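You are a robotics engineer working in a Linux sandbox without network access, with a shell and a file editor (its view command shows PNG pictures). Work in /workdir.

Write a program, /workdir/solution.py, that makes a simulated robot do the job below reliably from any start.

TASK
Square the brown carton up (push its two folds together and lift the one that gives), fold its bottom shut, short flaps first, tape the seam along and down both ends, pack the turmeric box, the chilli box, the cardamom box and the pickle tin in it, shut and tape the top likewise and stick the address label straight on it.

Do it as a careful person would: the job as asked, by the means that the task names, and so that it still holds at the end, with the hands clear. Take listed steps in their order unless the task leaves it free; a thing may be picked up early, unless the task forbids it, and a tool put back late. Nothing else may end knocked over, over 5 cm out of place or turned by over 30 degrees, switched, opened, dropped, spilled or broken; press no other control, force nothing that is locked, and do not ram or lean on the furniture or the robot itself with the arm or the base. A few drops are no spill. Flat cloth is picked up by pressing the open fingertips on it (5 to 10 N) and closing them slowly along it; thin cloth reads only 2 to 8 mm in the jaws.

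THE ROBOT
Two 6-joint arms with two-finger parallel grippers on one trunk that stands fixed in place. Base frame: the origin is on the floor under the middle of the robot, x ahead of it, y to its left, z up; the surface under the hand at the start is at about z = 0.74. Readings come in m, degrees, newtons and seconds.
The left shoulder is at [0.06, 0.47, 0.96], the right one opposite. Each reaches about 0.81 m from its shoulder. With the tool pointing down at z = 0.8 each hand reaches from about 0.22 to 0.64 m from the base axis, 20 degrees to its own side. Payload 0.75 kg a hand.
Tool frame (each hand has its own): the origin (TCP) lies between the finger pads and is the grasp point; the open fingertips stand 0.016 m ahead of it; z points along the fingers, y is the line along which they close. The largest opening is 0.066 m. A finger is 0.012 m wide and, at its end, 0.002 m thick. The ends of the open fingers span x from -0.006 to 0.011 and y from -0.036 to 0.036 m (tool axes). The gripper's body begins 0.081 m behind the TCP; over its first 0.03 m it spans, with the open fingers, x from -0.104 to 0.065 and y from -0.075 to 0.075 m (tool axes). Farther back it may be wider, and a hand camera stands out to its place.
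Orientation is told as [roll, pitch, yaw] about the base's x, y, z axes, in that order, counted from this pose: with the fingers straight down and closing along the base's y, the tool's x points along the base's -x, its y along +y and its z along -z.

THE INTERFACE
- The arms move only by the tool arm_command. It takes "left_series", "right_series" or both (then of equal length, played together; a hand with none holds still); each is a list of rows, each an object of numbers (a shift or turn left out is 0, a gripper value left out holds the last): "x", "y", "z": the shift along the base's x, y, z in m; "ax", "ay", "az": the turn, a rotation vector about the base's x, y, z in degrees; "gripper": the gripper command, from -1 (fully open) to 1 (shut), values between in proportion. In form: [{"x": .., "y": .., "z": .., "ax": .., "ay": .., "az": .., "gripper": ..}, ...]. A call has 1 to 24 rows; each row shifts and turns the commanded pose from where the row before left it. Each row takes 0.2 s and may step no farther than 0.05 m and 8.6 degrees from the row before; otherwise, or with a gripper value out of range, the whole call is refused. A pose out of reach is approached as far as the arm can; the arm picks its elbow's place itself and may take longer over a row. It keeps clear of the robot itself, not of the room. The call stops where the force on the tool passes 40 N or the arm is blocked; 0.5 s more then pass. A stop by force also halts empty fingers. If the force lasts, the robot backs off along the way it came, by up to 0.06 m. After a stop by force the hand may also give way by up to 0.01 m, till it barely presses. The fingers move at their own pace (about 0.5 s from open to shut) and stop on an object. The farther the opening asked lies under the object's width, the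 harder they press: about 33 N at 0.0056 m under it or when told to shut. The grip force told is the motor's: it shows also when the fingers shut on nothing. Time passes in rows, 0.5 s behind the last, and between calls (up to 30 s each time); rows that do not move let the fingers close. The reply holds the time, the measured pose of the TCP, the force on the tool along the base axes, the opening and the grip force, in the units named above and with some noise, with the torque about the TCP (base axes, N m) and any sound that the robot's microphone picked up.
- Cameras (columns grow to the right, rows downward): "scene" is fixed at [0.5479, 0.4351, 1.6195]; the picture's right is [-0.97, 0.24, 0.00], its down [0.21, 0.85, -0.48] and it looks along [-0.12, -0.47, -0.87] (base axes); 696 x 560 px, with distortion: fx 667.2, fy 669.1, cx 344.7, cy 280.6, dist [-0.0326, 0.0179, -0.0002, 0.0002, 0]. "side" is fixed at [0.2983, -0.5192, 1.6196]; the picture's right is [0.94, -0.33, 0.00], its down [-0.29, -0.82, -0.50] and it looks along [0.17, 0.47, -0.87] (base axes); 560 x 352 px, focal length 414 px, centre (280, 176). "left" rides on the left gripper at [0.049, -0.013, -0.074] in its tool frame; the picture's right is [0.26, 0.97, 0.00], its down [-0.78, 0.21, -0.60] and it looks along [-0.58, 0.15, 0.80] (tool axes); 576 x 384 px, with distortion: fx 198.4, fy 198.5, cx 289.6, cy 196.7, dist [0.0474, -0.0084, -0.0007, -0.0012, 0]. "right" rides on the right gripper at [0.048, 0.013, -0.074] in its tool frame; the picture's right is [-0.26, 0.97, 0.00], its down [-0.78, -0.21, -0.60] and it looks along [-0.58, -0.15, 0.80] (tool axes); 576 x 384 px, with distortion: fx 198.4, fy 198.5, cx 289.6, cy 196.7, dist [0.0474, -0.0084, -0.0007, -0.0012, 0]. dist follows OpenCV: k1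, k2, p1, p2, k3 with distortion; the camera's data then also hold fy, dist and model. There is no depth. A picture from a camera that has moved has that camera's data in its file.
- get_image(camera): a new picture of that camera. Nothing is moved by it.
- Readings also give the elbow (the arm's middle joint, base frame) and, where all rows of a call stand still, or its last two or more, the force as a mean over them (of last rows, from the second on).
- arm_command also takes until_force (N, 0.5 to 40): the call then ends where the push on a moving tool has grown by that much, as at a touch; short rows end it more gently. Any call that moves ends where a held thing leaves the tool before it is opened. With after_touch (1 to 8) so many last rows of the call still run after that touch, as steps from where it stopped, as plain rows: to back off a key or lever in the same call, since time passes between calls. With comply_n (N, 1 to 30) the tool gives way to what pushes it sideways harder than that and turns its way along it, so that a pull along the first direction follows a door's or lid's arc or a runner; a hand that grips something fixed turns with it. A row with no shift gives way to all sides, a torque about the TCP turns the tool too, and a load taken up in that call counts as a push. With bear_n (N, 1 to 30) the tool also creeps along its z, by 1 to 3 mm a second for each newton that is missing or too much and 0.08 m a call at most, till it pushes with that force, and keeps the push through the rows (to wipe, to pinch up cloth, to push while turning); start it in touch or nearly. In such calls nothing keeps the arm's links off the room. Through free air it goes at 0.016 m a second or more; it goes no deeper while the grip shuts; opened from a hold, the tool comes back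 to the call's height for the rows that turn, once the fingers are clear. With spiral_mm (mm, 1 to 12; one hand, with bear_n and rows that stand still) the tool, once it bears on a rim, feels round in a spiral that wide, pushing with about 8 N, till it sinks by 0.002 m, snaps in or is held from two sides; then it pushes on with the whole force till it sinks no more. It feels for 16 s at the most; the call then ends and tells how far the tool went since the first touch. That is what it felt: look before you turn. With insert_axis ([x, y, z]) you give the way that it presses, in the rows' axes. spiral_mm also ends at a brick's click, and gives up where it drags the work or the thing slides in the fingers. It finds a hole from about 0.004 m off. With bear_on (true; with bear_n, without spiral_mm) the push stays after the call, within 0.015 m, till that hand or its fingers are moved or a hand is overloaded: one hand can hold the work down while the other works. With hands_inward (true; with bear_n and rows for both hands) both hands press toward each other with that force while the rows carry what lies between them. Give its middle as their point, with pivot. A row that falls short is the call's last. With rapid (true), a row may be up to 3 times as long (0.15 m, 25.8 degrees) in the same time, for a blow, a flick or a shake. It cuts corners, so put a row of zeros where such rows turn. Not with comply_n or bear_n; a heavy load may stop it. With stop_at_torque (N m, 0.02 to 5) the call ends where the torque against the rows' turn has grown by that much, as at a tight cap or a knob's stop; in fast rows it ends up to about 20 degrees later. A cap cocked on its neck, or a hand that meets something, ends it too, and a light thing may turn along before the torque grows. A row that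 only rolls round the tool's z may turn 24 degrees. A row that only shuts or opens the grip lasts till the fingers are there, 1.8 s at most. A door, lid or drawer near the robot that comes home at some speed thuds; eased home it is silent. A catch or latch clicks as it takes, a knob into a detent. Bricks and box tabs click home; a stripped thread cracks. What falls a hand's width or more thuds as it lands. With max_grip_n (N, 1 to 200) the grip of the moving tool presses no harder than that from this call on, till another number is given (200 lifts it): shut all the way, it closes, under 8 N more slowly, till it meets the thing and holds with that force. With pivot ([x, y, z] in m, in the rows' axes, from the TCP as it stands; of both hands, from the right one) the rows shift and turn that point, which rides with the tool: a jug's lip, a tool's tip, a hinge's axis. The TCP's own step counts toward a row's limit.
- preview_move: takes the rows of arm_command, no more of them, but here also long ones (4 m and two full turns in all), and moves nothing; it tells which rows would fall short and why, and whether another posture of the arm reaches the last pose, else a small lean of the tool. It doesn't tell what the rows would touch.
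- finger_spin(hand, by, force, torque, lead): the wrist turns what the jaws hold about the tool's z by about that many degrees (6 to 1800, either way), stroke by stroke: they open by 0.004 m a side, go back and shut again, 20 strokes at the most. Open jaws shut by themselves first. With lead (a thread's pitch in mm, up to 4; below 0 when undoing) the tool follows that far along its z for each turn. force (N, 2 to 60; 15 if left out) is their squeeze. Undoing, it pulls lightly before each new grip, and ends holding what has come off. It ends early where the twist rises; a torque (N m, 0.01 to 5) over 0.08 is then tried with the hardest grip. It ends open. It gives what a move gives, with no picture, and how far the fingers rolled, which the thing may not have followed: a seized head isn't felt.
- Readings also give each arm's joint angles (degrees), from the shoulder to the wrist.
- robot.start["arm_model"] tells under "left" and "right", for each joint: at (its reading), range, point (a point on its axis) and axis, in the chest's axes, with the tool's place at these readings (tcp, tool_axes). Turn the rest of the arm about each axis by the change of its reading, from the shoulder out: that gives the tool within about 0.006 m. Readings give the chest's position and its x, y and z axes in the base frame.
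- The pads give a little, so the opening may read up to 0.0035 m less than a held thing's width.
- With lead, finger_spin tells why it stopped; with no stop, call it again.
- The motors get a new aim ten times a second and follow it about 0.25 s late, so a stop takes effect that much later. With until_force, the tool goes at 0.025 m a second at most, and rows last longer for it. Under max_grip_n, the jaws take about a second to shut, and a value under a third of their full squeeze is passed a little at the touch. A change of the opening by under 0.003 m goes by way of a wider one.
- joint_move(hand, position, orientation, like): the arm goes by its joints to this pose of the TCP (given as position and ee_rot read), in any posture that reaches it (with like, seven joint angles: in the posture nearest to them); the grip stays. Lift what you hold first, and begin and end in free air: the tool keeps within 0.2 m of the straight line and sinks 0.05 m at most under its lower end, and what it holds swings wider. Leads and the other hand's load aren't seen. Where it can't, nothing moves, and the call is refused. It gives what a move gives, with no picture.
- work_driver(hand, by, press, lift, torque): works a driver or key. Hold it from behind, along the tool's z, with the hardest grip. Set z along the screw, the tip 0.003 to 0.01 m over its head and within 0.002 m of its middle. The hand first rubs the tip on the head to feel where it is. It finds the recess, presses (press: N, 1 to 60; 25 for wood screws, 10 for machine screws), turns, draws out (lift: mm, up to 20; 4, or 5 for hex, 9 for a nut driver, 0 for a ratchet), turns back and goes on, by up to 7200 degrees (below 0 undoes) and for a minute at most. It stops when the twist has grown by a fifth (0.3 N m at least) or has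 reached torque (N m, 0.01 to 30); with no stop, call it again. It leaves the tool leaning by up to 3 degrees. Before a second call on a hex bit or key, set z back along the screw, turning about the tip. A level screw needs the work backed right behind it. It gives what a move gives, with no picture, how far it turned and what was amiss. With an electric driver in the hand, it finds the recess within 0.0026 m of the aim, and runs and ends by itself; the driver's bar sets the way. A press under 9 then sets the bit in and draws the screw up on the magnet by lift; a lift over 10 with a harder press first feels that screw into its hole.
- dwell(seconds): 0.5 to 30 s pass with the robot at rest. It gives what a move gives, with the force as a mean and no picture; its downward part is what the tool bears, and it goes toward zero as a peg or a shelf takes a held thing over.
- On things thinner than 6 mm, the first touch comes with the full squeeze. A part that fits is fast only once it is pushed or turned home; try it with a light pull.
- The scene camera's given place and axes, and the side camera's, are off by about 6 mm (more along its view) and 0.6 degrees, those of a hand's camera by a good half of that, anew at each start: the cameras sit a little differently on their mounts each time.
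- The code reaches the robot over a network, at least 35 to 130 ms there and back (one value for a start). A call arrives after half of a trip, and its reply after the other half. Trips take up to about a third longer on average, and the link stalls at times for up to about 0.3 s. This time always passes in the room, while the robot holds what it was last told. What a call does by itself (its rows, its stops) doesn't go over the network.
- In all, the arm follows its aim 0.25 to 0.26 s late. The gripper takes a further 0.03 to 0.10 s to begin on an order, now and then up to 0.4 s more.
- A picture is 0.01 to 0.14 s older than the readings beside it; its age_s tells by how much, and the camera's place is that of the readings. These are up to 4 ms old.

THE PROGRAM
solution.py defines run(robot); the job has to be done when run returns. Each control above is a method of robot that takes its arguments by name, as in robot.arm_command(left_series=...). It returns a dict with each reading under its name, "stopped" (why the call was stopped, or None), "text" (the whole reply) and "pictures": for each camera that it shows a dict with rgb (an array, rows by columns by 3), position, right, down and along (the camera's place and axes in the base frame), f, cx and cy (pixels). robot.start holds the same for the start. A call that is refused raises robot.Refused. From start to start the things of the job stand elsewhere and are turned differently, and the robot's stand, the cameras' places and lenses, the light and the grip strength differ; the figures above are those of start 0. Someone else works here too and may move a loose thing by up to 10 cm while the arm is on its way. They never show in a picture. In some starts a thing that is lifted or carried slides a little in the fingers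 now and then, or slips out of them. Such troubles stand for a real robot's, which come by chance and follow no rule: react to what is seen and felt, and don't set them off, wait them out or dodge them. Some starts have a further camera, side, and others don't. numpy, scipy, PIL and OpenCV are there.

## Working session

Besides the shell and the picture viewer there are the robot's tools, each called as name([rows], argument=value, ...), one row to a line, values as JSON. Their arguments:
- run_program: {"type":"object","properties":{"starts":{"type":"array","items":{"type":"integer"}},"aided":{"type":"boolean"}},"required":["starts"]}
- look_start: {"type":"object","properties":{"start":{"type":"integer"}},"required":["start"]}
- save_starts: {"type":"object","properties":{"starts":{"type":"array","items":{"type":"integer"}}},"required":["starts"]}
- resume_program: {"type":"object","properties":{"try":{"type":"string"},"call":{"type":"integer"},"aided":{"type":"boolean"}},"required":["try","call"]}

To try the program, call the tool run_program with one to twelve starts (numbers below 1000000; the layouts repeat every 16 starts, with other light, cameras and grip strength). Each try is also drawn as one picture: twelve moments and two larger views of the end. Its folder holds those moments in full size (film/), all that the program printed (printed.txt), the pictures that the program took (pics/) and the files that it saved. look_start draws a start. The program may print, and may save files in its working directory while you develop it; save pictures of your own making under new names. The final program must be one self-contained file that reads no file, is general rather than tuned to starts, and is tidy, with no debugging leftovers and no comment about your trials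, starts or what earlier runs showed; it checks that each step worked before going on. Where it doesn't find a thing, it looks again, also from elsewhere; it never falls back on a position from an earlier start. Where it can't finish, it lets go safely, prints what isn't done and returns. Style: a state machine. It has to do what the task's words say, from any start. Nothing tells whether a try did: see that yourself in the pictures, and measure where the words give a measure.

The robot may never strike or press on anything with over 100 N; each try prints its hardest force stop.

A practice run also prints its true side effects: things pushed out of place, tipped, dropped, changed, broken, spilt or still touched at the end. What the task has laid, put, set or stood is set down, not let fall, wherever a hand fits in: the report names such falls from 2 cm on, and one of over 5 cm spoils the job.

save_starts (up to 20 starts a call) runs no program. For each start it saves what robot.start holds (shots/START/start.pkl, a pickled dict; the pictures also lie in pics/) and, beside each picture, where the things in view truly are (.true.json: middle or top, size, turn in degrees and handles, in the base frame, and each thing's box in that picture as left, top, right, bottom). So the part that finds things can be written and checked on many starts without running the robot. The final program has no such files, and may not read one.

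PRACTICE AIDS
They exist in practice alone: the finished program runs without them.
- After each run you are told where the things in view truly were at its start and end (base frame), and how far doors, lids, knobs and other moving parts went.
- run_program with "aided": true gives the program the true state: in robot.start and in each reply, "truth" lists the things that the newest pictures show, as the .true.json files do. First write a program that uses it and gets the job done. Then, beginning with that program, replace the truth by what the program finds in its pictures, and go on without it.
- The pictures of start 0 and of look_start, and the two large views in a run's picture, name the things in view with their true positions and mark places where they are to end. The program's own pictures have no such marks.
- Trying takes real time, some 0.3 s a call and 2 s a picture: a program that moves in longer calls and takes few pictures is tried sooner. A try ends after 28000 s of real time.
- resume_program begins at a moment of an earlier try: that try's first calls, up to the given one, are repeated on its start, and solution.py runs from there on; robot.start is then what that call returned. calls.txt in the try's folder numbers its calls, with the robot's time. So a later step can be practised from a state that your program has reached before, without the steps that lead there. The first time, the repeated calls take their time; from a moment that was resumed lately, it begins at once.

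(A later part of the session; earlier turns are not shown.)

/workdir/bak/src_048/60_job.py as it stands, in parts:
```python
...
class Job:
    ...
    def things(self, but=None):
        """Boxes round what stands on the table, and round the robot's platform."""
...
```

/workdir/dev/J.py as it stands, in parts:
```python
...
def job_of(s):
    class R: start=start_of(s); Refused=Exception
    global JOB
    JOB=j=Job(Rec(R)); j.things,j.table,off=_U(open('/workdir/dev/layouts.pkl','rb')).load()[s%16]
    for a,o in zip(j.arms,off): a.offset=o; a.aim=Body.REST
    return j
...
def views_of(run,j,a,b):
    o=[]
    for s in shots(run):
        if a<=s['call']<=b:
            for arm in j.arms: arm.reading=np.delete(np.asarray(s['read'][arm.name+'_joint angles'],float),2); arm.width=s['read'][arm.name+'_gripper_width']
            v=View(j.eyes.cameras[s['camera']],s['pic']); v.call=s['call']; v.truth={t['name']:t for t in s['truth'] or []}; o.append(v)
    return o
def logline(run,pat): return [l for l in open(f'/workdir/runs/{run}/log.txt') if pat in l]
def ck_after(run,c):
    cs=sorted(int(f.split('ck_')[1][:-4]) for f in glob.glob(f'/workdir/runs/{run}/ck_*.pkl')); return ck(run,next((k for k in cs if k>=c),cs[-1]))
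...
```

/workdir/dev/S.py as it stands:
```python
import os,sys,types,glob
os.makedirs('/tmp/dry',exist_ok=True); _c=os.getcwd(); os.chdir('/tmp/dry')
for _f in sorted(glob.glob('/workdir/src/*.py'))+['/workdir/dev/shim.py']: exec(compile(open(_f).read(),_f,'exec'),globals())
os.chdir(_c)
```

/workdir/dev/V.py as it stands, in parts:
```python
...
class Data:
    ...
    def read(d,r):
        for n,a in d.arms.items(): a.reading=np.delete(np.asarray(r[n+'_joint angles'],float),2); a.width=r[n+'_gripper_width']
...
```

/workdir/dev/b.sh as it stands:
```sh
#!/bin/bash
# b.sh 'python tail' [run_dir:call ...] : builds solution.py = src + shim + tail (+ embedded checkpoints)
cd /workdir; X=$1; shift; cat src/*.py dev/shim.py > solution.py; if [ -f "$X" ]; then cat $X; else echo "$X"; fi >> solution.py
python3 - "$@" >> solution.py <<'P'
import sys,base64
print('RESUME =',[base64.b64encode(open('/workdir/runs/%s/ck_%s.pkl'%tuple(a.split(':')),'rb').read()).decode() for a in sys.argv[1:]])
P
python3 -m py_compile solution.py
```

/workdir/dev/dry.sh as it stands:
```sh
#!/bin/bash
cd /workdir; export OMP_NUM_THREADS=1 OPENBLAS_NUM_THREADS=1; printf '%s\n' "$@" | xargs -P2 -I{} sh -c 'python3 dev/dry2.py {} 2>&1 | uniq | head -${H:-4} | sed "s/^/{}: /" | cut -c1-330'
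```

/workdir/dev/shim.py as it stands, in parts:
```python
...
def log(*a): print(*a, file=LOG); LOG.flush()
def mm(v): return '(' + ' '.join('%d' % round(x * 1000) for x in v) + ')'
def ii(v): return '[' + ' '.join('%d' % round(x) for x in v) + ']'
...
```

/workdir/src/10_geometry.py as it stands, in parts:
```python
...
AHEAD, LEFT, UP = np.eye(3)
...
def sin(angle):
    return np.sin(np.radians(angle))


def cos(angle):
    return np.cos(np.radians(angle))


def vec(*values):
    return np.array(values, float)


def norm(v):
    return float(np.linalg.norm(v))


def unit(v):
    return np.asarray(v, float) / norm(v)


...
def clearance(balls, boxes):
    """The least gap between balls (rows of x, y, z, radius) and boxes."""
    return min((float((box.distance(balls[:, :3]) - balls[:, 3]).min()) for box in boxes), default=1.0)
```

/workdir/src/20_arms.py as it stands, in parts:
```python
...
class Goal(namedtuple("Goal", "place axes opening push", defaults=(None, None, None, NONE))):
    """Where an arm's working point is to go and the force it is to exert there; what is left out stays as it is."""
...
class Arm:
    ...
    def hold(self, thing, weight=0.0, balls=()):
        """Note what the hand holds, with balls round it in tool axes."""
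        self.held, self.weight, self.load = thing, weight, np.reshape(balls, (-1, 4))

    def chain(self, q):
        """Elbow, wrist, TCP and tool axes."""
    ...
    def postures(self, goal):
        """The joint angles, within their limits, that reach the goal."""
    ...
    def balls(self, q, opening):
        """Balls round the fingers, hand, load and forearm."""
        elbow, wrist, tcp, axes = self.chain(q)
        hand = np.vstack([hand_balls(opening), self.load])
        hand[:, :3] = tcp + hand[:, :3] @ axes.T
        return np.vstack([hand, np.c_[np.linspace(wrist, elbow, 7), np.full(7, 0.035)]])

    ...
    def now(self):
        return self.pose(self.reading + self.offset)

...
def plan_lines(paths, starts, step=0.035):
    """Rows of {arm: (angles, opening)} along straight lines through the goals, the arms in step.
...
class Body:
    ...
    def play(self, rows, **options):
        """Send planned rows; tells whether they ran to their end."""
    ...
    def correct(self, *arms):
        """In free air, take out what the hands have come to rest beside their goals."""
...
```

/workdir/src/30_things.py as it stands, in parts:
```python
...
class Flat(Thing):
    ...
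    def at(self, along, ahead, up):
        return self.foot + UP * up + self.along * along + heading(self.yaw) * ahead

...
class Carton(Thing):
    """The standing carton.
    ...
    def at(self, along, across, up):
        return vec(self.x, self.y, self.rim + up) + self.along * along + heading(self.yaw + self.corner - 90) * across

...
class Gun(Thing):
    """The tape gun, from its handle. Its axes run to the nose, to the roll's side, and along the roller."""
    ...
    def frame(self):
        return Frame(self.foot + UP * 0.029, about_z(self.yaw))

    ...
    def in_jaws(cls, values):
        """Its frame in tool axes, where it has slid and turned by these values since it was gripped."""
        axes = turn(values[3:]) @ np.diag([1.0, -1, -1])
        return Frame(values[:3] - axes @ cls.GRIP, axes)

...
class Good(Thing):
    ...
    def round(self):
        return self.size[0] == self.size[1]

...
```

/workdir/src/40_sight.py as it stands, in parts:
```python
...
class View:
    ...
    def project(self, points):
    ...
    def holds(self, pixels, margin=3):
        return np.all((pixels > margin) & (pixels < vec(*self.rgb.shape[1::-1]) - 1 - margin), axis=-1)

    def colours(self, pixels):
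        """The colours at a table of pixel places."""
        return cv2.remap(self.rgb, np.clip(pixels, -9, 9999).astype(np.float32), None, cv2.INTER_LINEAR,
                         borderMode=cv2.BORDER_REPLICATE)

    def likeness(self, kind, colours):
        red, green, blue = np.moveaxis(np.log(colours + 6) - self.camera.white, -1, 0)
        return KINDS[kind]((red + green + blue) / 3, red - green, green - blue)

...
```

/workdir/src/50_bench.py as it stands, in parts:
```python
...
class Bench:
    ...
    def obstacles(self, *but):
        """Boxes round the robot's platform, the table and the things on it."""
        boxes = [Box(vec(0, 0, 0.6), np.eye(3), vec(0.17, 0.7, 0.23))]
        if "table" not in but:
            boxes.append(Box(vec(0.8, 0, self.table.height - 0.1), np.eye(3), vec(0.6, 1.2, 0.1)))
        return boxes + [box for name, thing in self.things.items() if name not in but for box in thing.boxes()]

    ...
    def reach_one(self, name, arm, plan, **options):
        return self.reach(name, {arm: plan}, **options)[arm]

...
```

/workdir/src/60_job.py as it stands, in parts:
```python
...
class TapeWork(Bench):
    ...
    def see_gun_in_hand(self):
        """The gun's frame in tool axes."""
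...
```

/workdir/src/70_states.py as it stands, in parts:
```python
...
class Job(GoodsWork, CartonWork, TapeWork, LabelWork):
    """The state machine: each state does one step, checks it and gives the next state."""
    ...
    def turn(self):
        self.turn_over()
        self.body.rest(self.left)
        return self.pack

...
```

View /workdir/v/a.png

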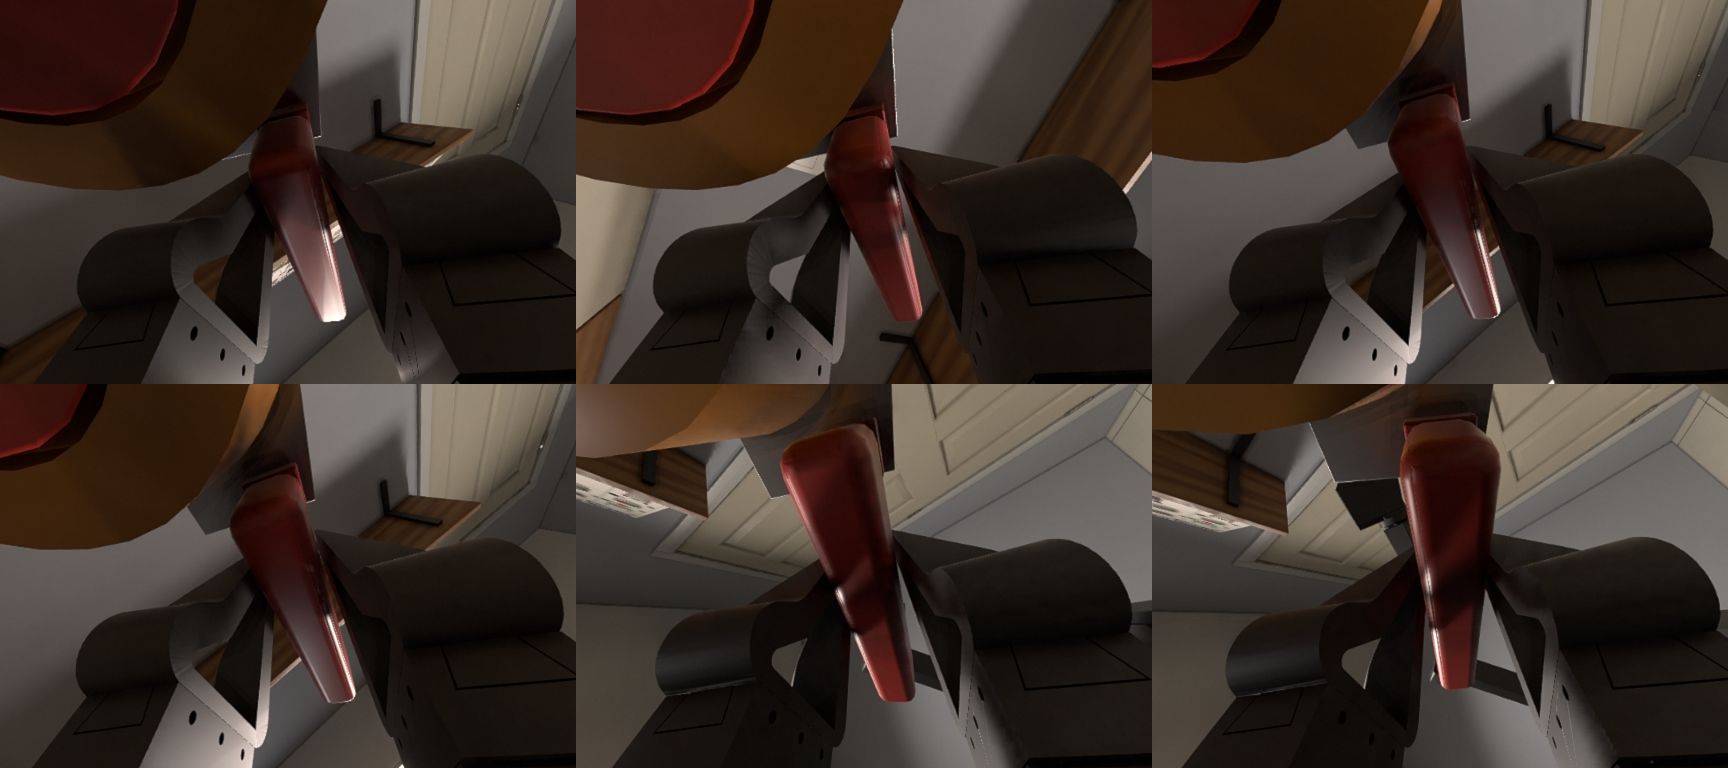

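```bash
cd /workdir && ls runs/055_start4/film; for s in 4 14 11; do grep -n "== tape\|X (-0.165\|X (-0.15, -0.04, " runs/055_start$s/log.txt | cut -c1-50 | head -4;  done; grep -n "finger_force" -r runs/055_start4/calls.txt | head -2; head -3 runs/055_start4/calls.txt | cut -c1-200; cat dev/mont.py
```

```text
00_0s.png
01_31s.png
02_66s.png
03_108s.png
04_146s.png
05_182s.png
06_235s.png
07_290s.png
08_342s.png
09_404s.png
10_473s.png
11_549s.png
128:== tape call 227 t 330.6 cpu 23
139:  X (-0.165, -0.045, -45) at (-164 0 -46) F [7
166:  X (-0.165, -0.045, -8) at (-168 -1 -43) F [-
195:  X (-0.15, -0.04, -45) at (-157 1 -42) F [5 -
133:== tape call 266 t 410.6 cpu 51
143:  X (-0.165, -0.045, -45) at (-161 1 -45) F [5
170:  X (-0.165, -0.045, -8) at (-166 -1 -38) F [-
199:  X (-0.15, -0.04, -45) at (-153 -1 -38) F [5 
87:== tape call 171 t 258.0 cpu 20
96:  X (-0.165, -0.045, -8) at (-168 1 -43) F [1 0
125:  X (-0.165, -0.045, -45) at (-164 3 -40) F [6
154:  X (-0.15, -0.04, -45) at (-148 5 -38) F [-1 
1 4.0 s arm_command
2 4.2 s get_image
3 4.3 s get_image
#!/usr/bin/env python3
"""mont.py out cols scale files...  (file[:x0,y0,x1,y1])"""
import sys,cv2,numpy as np,os
out,cols,sc=sys.argv[1],int(sys.argv[2]),float(sys.argv[3])
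ims=[]
for f in sys.argv[4:]:
    crop=None
    if ':' in f: f,c=f.split(':'); crop=list(map(int,c.split(',')))
    im=cv2.imread(f)
    if crop: im=im[crop[1]:crop[3],crop[0]:crop[2]]
    im=cv2.resize(im,None,fx=sc,fy=sc,interpolation=cv2.INTER_CUBIC if sc>1 else cv2.INTER_AREA)
    g=float(os.environ.get('G',0.8))
    im=(255*(im/255.)**g).astype(np.uint8)
    cv2.putText(im,os.path.basename(f)[:-4],(4,14),0,0.5,(0,255,255),1)
    ims.append(im)
H=max(i.shape[0] for i in ims);W=max(i.shape[1] for i in ims)
rows=(len(ims)+cols-1)//cols
M=np.zeros((rows*H,cols*W,3),np.uint8)
for k,i in enumerate(ims): M[k//cols*H:k//cols*H+i.shape[0],k%cols*W:k%cols*W+i.shape[1]]=i
cv2.imwrite(out,M); print(M.shape)
```

View /workdir/runs/055_start4/film.png

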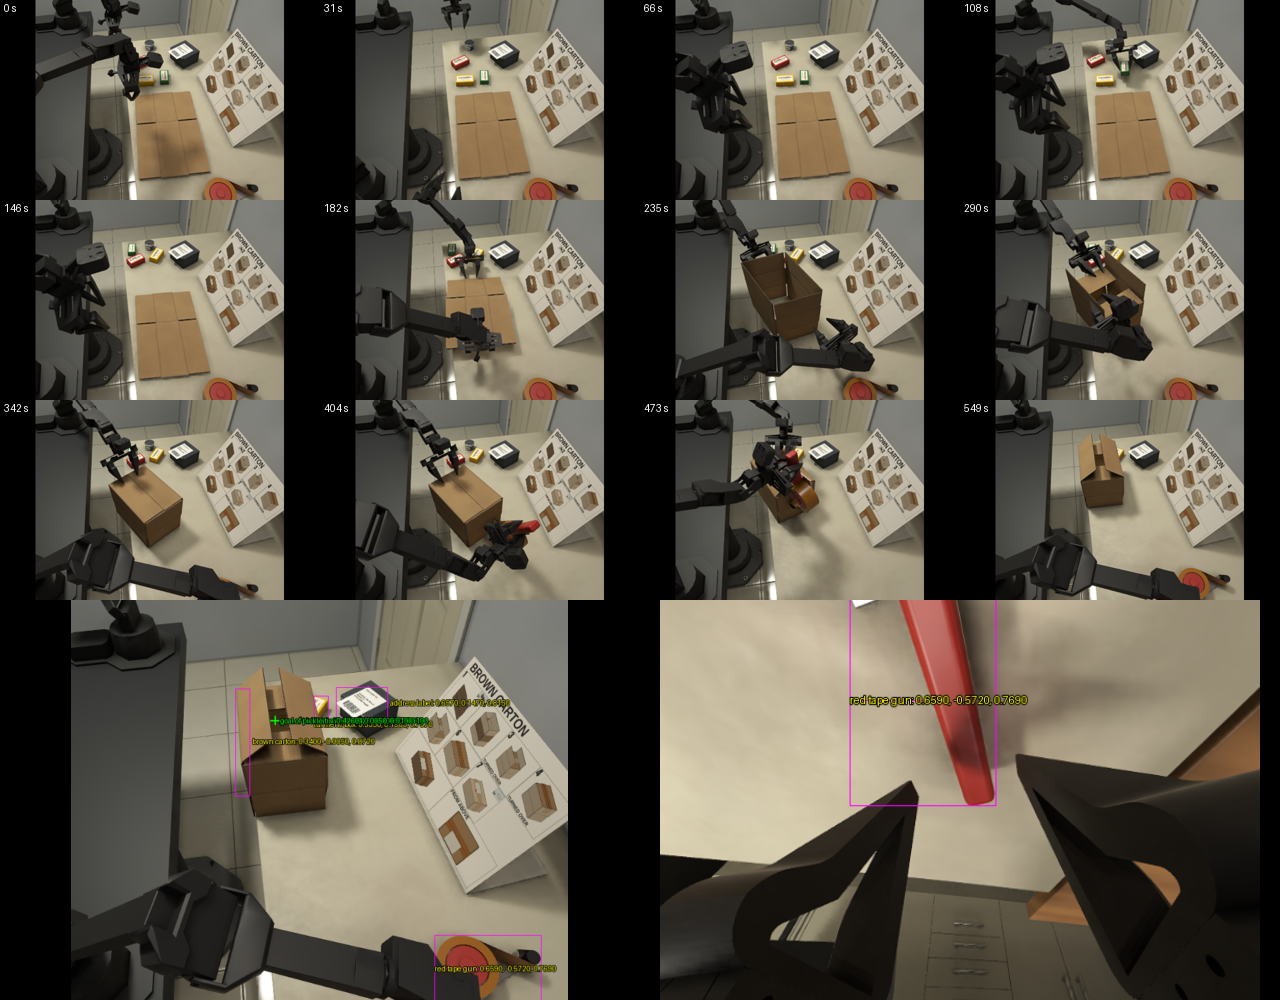

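```bash
cd /workdir && cat > /tmp/k.py <<'E'
exec(open('/workdir/dev/J.py').read())
C=[]
for run in ['055_start%d'%s for s in (1,4,6,11,12,14)]+['054_start%d'%s for s in (5,8,10,13)]:
    j=ck_after(run,5); g=j.things['gun']; c1=int(logline(run,'== tape')[0].split()[3])+8
    for v in views_of(run,j,0,c1):
        p=g.frame.at((.22,-.02,0))
        if v.camera.name=='right' and v.holds(v.project(p),30) and (p-v.place)@v.axes[:,2]>0:
            d=(v.place-p)@g.frame.axes
            if v.likeness('dark',v.colours(v.project(np.array([[g.frame.at((.27,y,-.029)) for y in (-.06,-.02,.02)]])))).max()<.5: C.append((norm(d),d,v,g,run))
C.sort(key=lambda c:c[0]); o=[]
for r,d,v,g,run in C[:8]:
    p=g.frame.at((.205,-.015,0)); z=unit(p-v.place); x=unit(g.frame.axes[:,0]-z*(z@g.frame.axes[:,0])); y=np.cross(z,x)
    a=np.linspace(-.075,.075,380); G=p+a[None,:,None]*x+a[:,None,None]*y
    im=(255*(v.colours(v.project(G))/255)**.6).astype(np.uint8); cv2.putText(im,mm(d),(4,16),0,.5,(255,255,0),1); o.append(im)
cv2.imwrite('/workdir/v/a.png',np.vstack([np.hstack(o[:4]),np.hstack(o[4:])])[...,::-1])
E
python3 /tmp/k.py
```

```text
(no output)
```

View /workdir/v/a.png

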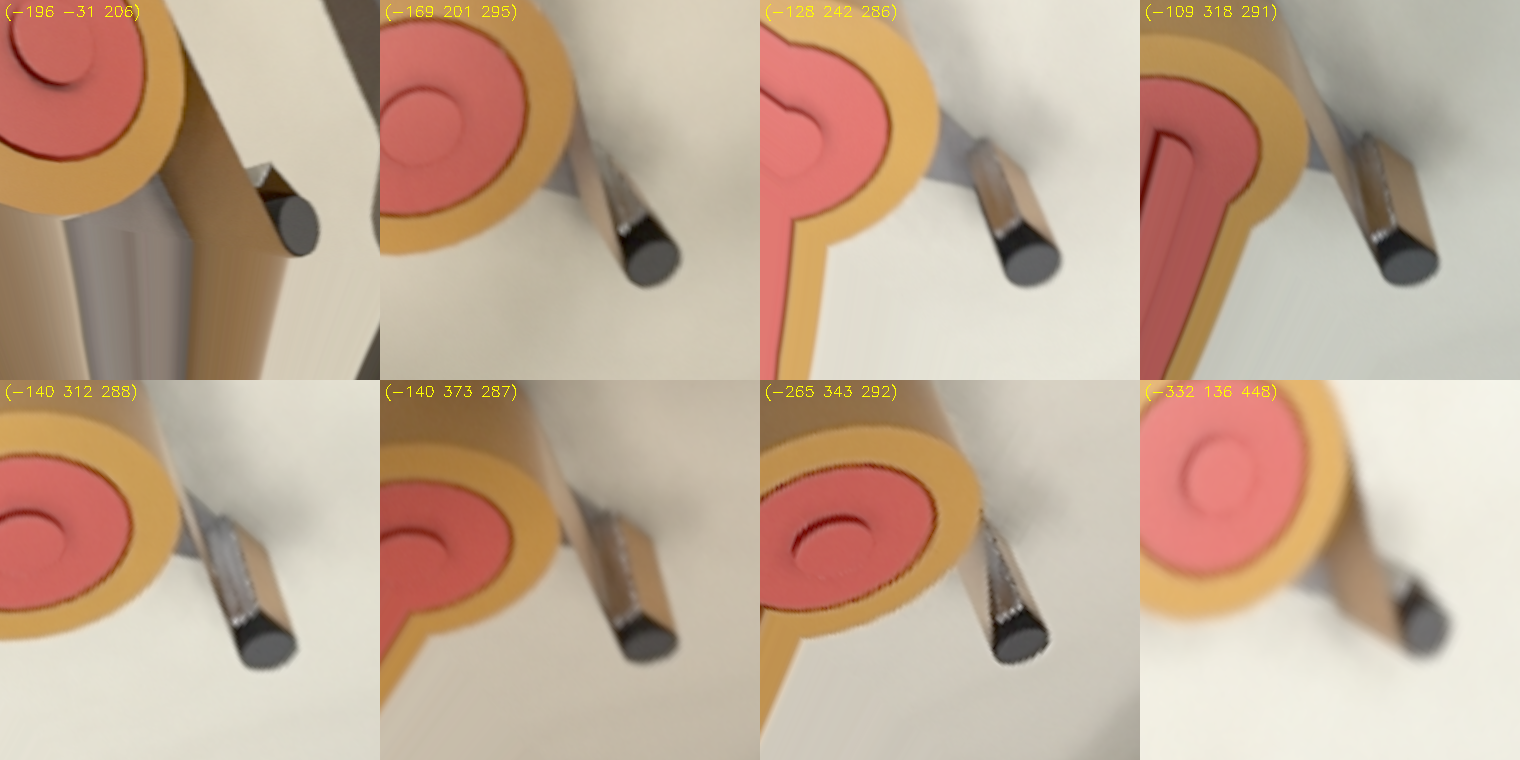

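```bash
cd /workdir && grep -n "def draw" -A12 dev/V.py; cat > /tmp/k.py <<'E'
exec(open('/workdir/dev/J.py').read())
run='055_start12'; j=ck_after(run,5); V=views_of(run,j,0,45); o=[]
print([(v.call,v.camera.name) for v in V if not v.camera.arm])
def ov(v):
    im=(255*(v.rgb/255)**.55).astype(np.uint8).copy()
    for x,z,col in ((.17,.83,(255,0,0)),):
        P=np.array([(x,y,z) for y in np.arange(-.6,.6,.02)]); ok=(P-v.place)@v.axes[:,2]>.05
        for p in v.project(P)[ok]: cv2.circle(im,(int(p[0]),int(p[1])),1,col,-1)
    return cv2.resize(im,(576,int(576*im.shape[0]/im.shape[1])))[:460]
H=sorted([v for v in V if v.camera.arm],key=lambda v:-(v.holds(v.project(np.array([(.17,y,.83) for y in np.arange(-.4,.4,.02)])))&((np.array([(.17,y,.83) for y in np.arange(-.4,.4,.02)])-v.place)@v.axes[:,2]>.05)).sum())
ims=[ov(v) for v in [v for v in V if not v.camera.arm][2:4]+H[:1]]
cv2.imwrite('/workdir/v/a.png',np.hstack([np.pad(i,((0,460-len(i)),(0,0),(0,0))) for i in ims])[...,::-1])
E
python3 /tmp/k.py
```

```text
18:def draw(v,solids,reach=.004,sc=2,crop=None):
19-    im=np.uint8(255*(np.clip(cv2.resize(v.rgb,None,fx=sc,fy=sc,interpolation=cv2.INTER_CUBIC),0,255)/255)**.8).copy(); P=v.project(v.outline(solids)[2])
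20-    for p in P: cv2.circle(im,tuple(np.int32((p+.5)*sc)),1,(0,0,255),-1)
21-    for p in v.find_edges(solids,reach).pixels: cv2.circle(im,tuple(np.int32((p+.5)*sc)),1,(255,0,255),-1)
22-    if crop and len(P):
23-        c=(P.min(0)+P.max(0))/2*sc; h=max(np.ptp(P,axis=0).max()*sc/2+15*sc,30); im=cv2.resize(cv2.getRectSubPix(im,(int(2*h),int(2*h)),tuple(map(float,c))),(crop,crop),interpolation=cv2.INTER_AREA)
24-    elif crop: im=cv2.resize(im,(crop,crop),interpolation=cv2.INTER_AREA)
25-    return im
26-def true_things(s):
27-    T=truth_of(s); o={}
28-    t=T.get('brown carton')
29-    if t: c=vec(*t['centre']); yaw=t['yaw']+90; b=c-heading(yaw+90)*.12
30-    else: t=T['brown carton left wall']; yaw=wrap(bearing(vec(*t['centre'])-T['brown carton back wall']['centre'])-90); b=vec(*t['centre'])-heading(yaw+90)*.155
[(4, 'scene'), (5, 'side'), (17, 'scene'), (18, 'side'), (30, 'scene'), (31, 'side'), (41, 'scene'), (42, 'side')]
```

View /workdir/v/a.png

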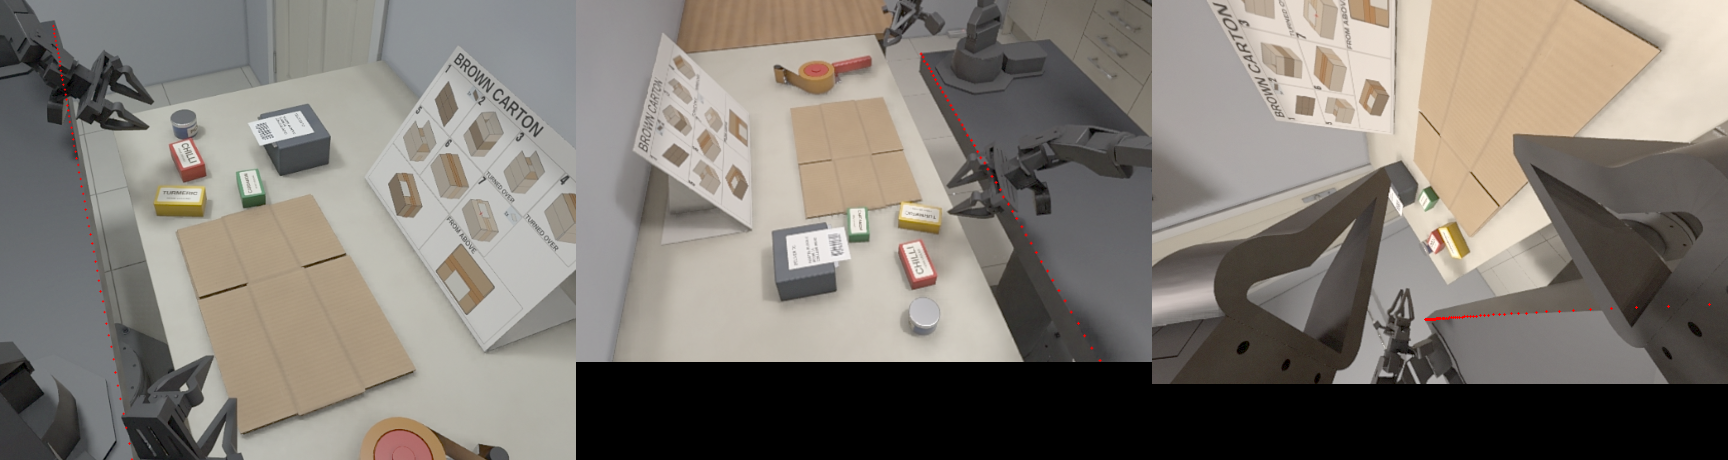

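```bash
cd /workdir && cat > /tmp/k.py <<'E'
exec(open('/workdir/dev/J.py').read())
j=job_of(5); R=j.right; L=j.left; R.offset=L.offset=np.zeros(6); gun=j.things.pop('gun'); jaws=Gun.in_jaws(np.zeros(6)); R.point=jaws.at(Gun.ROLLER); j.things={}
R.hold(gun,4,[(*jaws.at(b[:3]),b[3]) for b in gun.BALLS])
for X,yaw in ((.41,30),(.425,27),(.425,20)):
  c=j.things['carton']=Carton(X,-.19,yaw,.74,True,90,np.full(4,90.))
  def roller(along,up,lean,skew):
    nose=-UP*cos(lean)-c.along*sin(lean); axes=turn(c.along*skew)@np.column_stack([nose,np.cross(-c.across,nose),-c.across]); return Goal(c.at(along,0,up),axes@jaws.axes.T)
  for skew in (0,8,15,22):
    print(X,yaw,skew,[[(round(1000*clearance(R.balls(q,.02),j.obstacles('carton')[:1])),round(1000*clearance(R.balls(q,.02),j.obstacles('carton')[1:]))) for q in R.postures(roller(.133,-.04,l,skew)) if q[4]<0] for l in (70,75,80,85,90)], ii(R.postures(roller(.133,-.04,85,skew))[-1]))
E
python3 /tmp/k.py; grep -h "finger_force" -r shots/0/* 2>/dev/null | head -1; for s in 1 5 8 10 13; do grep -h -B3 "draw_tape:1691" runs/054_start$s/log.txt | grep "heard\|1691" | cut -c1-90 | tr '\n' ' ' | sed 's/draw_tape:1691//g; s/  */ /g'; echo; done
```

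```text
0.41 30 0 [[(-6, 43)], [(-14, 42)], [(-15, 41)], [(-18, 40)], [(-33, 26)]] [87 54 89 63 -71 -117]
0.41 30 8 [[(7, 42)], [(-8, 42)], [(-13, 41)], [(-15, 40)], [(-17, 38)]] [86 51 89 68 -62 -122]
0.41 30 15 [[(18, 42)], [(2, 42)], [(-10, 41)], [(-14, 40)], [(-17, 39)]] [85 48 88 74 -55 -128]
0.41 30 22 [[(29, 42)], [(13, 41)], [(-3, 40)], [(-12, 40)], [(-16, 39)]] [84 47 87 82 -49 -136]
0.425 27 0 [[(17, 43)], [(14, 42)], [(-1, 41)], [(-17, 34)], [(-33, 17)]] [84 56 83 64 -69 -121]
0.425 27 8 [[(27, 42)], [(18, 42)], [(15, 41)], [(6, 40)], [(-11, 30)]] [83 53 83 70 -61 -126]
0.425 27 15 [[(37, 42)], [(25, 42)], [(18, 41)], [(14, 40)], [(0, 39)]] [82 51 83 76 -55 -132]
0.425 27 22 [[(48, 42)], [(34, 41)], [(23, 40)], [(16, 40)], [(10, 39)]] [81 49 81 85 -49 -140]
0.425 20 0 [[(29, 43)], [(15, 42)], [(-1, 41)], [(-17, 34)], []] [82 62 69 70 -69 -130]
0.425 20 8 [[(55, 42)], [(40, 42)], [(25, 41)], [(8, 40)], [(-8, 30)]] [81 59 70 77 -62 -135]
0.425 20 15 [[(65, 42)], [(56, 42)], [(43, 41)], [(27, 40)], [(11, 39)]] [80 57 69 85 -57 -142]
0.425 20 22 [[(76, 42)], [(64, 41)], [(54, 40)], [(45, 40)], [(29, 39)]] [79 56 67 94 -52 -150]
 heard 238 rip heard 239 rip m 239 | r (364 -102 894) e(18 -24 4) F[-1 3 1] w25.5 q5=-58 heard 307 rip heard 308 rip m 308 | r (366 -104 895) e(19 -24 6) F[-3 4 0] w24.8 q5=-57 heard 631 rip heard 632 rip, snap m 632 | r (364 -102 811) e(16 -25 4) F[-2 4 1] w25.6 q5=-64 heard 698 rip heard 699 rip, snap m 699 | r (362 -104 811) e(15 -27 5) F[-2 4 0] w25.4 q5=-64 heard 765 rip, rip heard 766 rip, snap m 766 | r (364 -105 811) e(16 -25 4) F[-2 4 2] w24.8 q5=-64 
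 heard 229 rip, rip heard 230 rip m 230 | r (363 -92 895) e(13 -18 5) F[-3 5 0] w24.3 q5=-60 heard 566 rip, rip heard 567 rip m 567 | r (366 -87 809) e(12 -21 2) F[-4 2 2] w20.5 q5=-67 
 heard 257 rip heard 258 rip m 258 | r (354 -105 896) e(15 -21 4) F[-3 3 1] w24.7 q5=-61 heard 623 rip heard 624 rip, snap, rip m 624 | r (363 -95 814) e(17 -24 5) F[-3 4 0] w24.9 q5=-67 
 heard 282 rip, rip heard 283 rip m 283 | r (361 -93 899) e(15 -22 6) F[-2 4 -1] w24.7 q5=-61 heard 600 rip, rip heard 601 rip, snap, rip m 601 | r (362 -88 812) e(14 -23 3) F[-3 5 0] w24.6 q5=-67 
 heard 207 rip heard 208 rip m 208 | r (364 -91 891) e(14 -20 -1) F[-2 5 0] w23.9 q5=-60 heard 526 rip, rip heard 527 rip, snap, rip m 527 | r (373 -85 810) e(13 -21 2) F[-3 2 0] w22.1 q5=-64 
```

```bash
cd /workdir && grep -B3 -A12 "XX" runs/055_start14/log.txt | grep "see\|XX\|==" | cut -c1-220 | head; cat > dev/x21.py <<'E'
STOP = lambda j,n,k: (n=='recover' and k>1) or n=='check_tape'
def draw_tape(self):
    body, c, R = self.body, self.carton, self.right; J=[self.see_gun_in_hand()]; R.point = J[0].at(Gun.ROLLER); TW=[np.eye(3)]
    def roller(along, up, lean, push_along=0.0, push_up=0.0):
        nose = -UP * cos(lean) - c.along * sin(lean)
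        axes = TW[0] @ np.column_stack([nose, np.cross(-c.across, nose), -c.across])
        return Goal(c.at(along, 0, up), axes @ J[0].axes.T, None, c.along * push_along + UP * push_up)
    def go(*a, step=.006):
        body.play(plan_lines({R:[roller(*a)]},{R:R.aim},step)); L=body.robot.last; d=R.now.place-c.at(0,0,0); h=L.get('heard') or ''
        return '%s T%.2f w%.1f %s' % (mm([d@c.along,d[2]]), vec(*L['right_torque'])@R.chain(R.reading)[3][:,2], R.width*1000, h)
    def trial(lean,F,note=''):
        go(-.165,-.08,lean,step=.02); body.correct(R); a=go(-.155,-.08,lean)
        o=[go(-.136,u,lean,F,p) for u,p in ((-.08,0),(-.045,.5),(-.01,.5))]; go(-.165,-.01,lean,step=.012); stuck='rip' in ''.join(o)
        if stuck:
            e=go(-.2,-.03,lean,step=.02)+go(-.27,-.06,lean,step=.02); o.append('snap' if 'snap' in e else '-'); J[0]=self.see_gun_in_hand(); R.point=J[0].at(Gun.ROLLER)
        log('  X',lean,F,note,a.split(') ')[1],'|',' | '.join(o)); return stuck
    self.reach_one("carton", R, lambda: [[roller(-0.165, -0.04, -8)]])
    log('  X grip',body.robot.last['right_finger_force'])
    F0=next((F for F in (2,3,4,5,6,7,8) if trial(-80,F)),8)
    next((F for F in (2,3,4,5,6) if trial(-50,F)),0)
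    next((F for F in (3,4,5,6) if trial(-22,F)),0)
    J[0]=self.see_gun_in_hand(); R.point=J[0].at(Gun.ROLLER)
    for note,tw in (('skew15',c.along*15),('twist-6',UP*-6),('twist6',UP*6)):
        TW[0]=turn(tw); next((F for F in (F0,F0+2) if trial(-80,F,note)),0)
    raise Halt
Job.draw_tape = draw_tape
E
dev/b.sh dev/x21.py && H=3 dev/dry.sh 3 4 | tail
```

```text
  see 111 carton NOT SURE Carton (357 -216) yaw 41.9 corner 87.7 flaps [0 0 0 0] sup 0.12 n 48 doubt (12 12) cpu 0.8  | true (359 -114 742) y-70.0 t0 lw=44
  XX Trouble('the carton is not in sight') ['stand:1859', 'stand_up:1500', 'carry_carton:1483', 'see:1187']
== recover call 111 t 184.3 cpu 15
== judge_opening call 139 t 216.7 cpu 39
== square_up call 139 t 216.7 cpu 39
  see 150 carton moved 1.4 Tube (404 -227) yaw 20.6 corner 44.4 sup 0.35 n 190 doubt (11 8) cpu 0.7  | true (359 -114 742) y-70.0 t0 lw=44
4: halted
4: 4 dry ok, t 521.2 pics 94 cpu 4 {'find_things': 1, 'make_room': 5, 'square_up': 1, 'judge_opening': 1, 'stand': 1, 'place_carton': 1, 'shut': 1, 'tape': 1}
3: halted
3: 3 dry ok, t 509.8 pics 91 cpu 4 {'find_things': 1, 'make_room': 4, 'square_up': 1, 'judge_opening': 1, 'stand': 1, 'place_carton': 1, 'shut': 1, 'tape': 1}
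```

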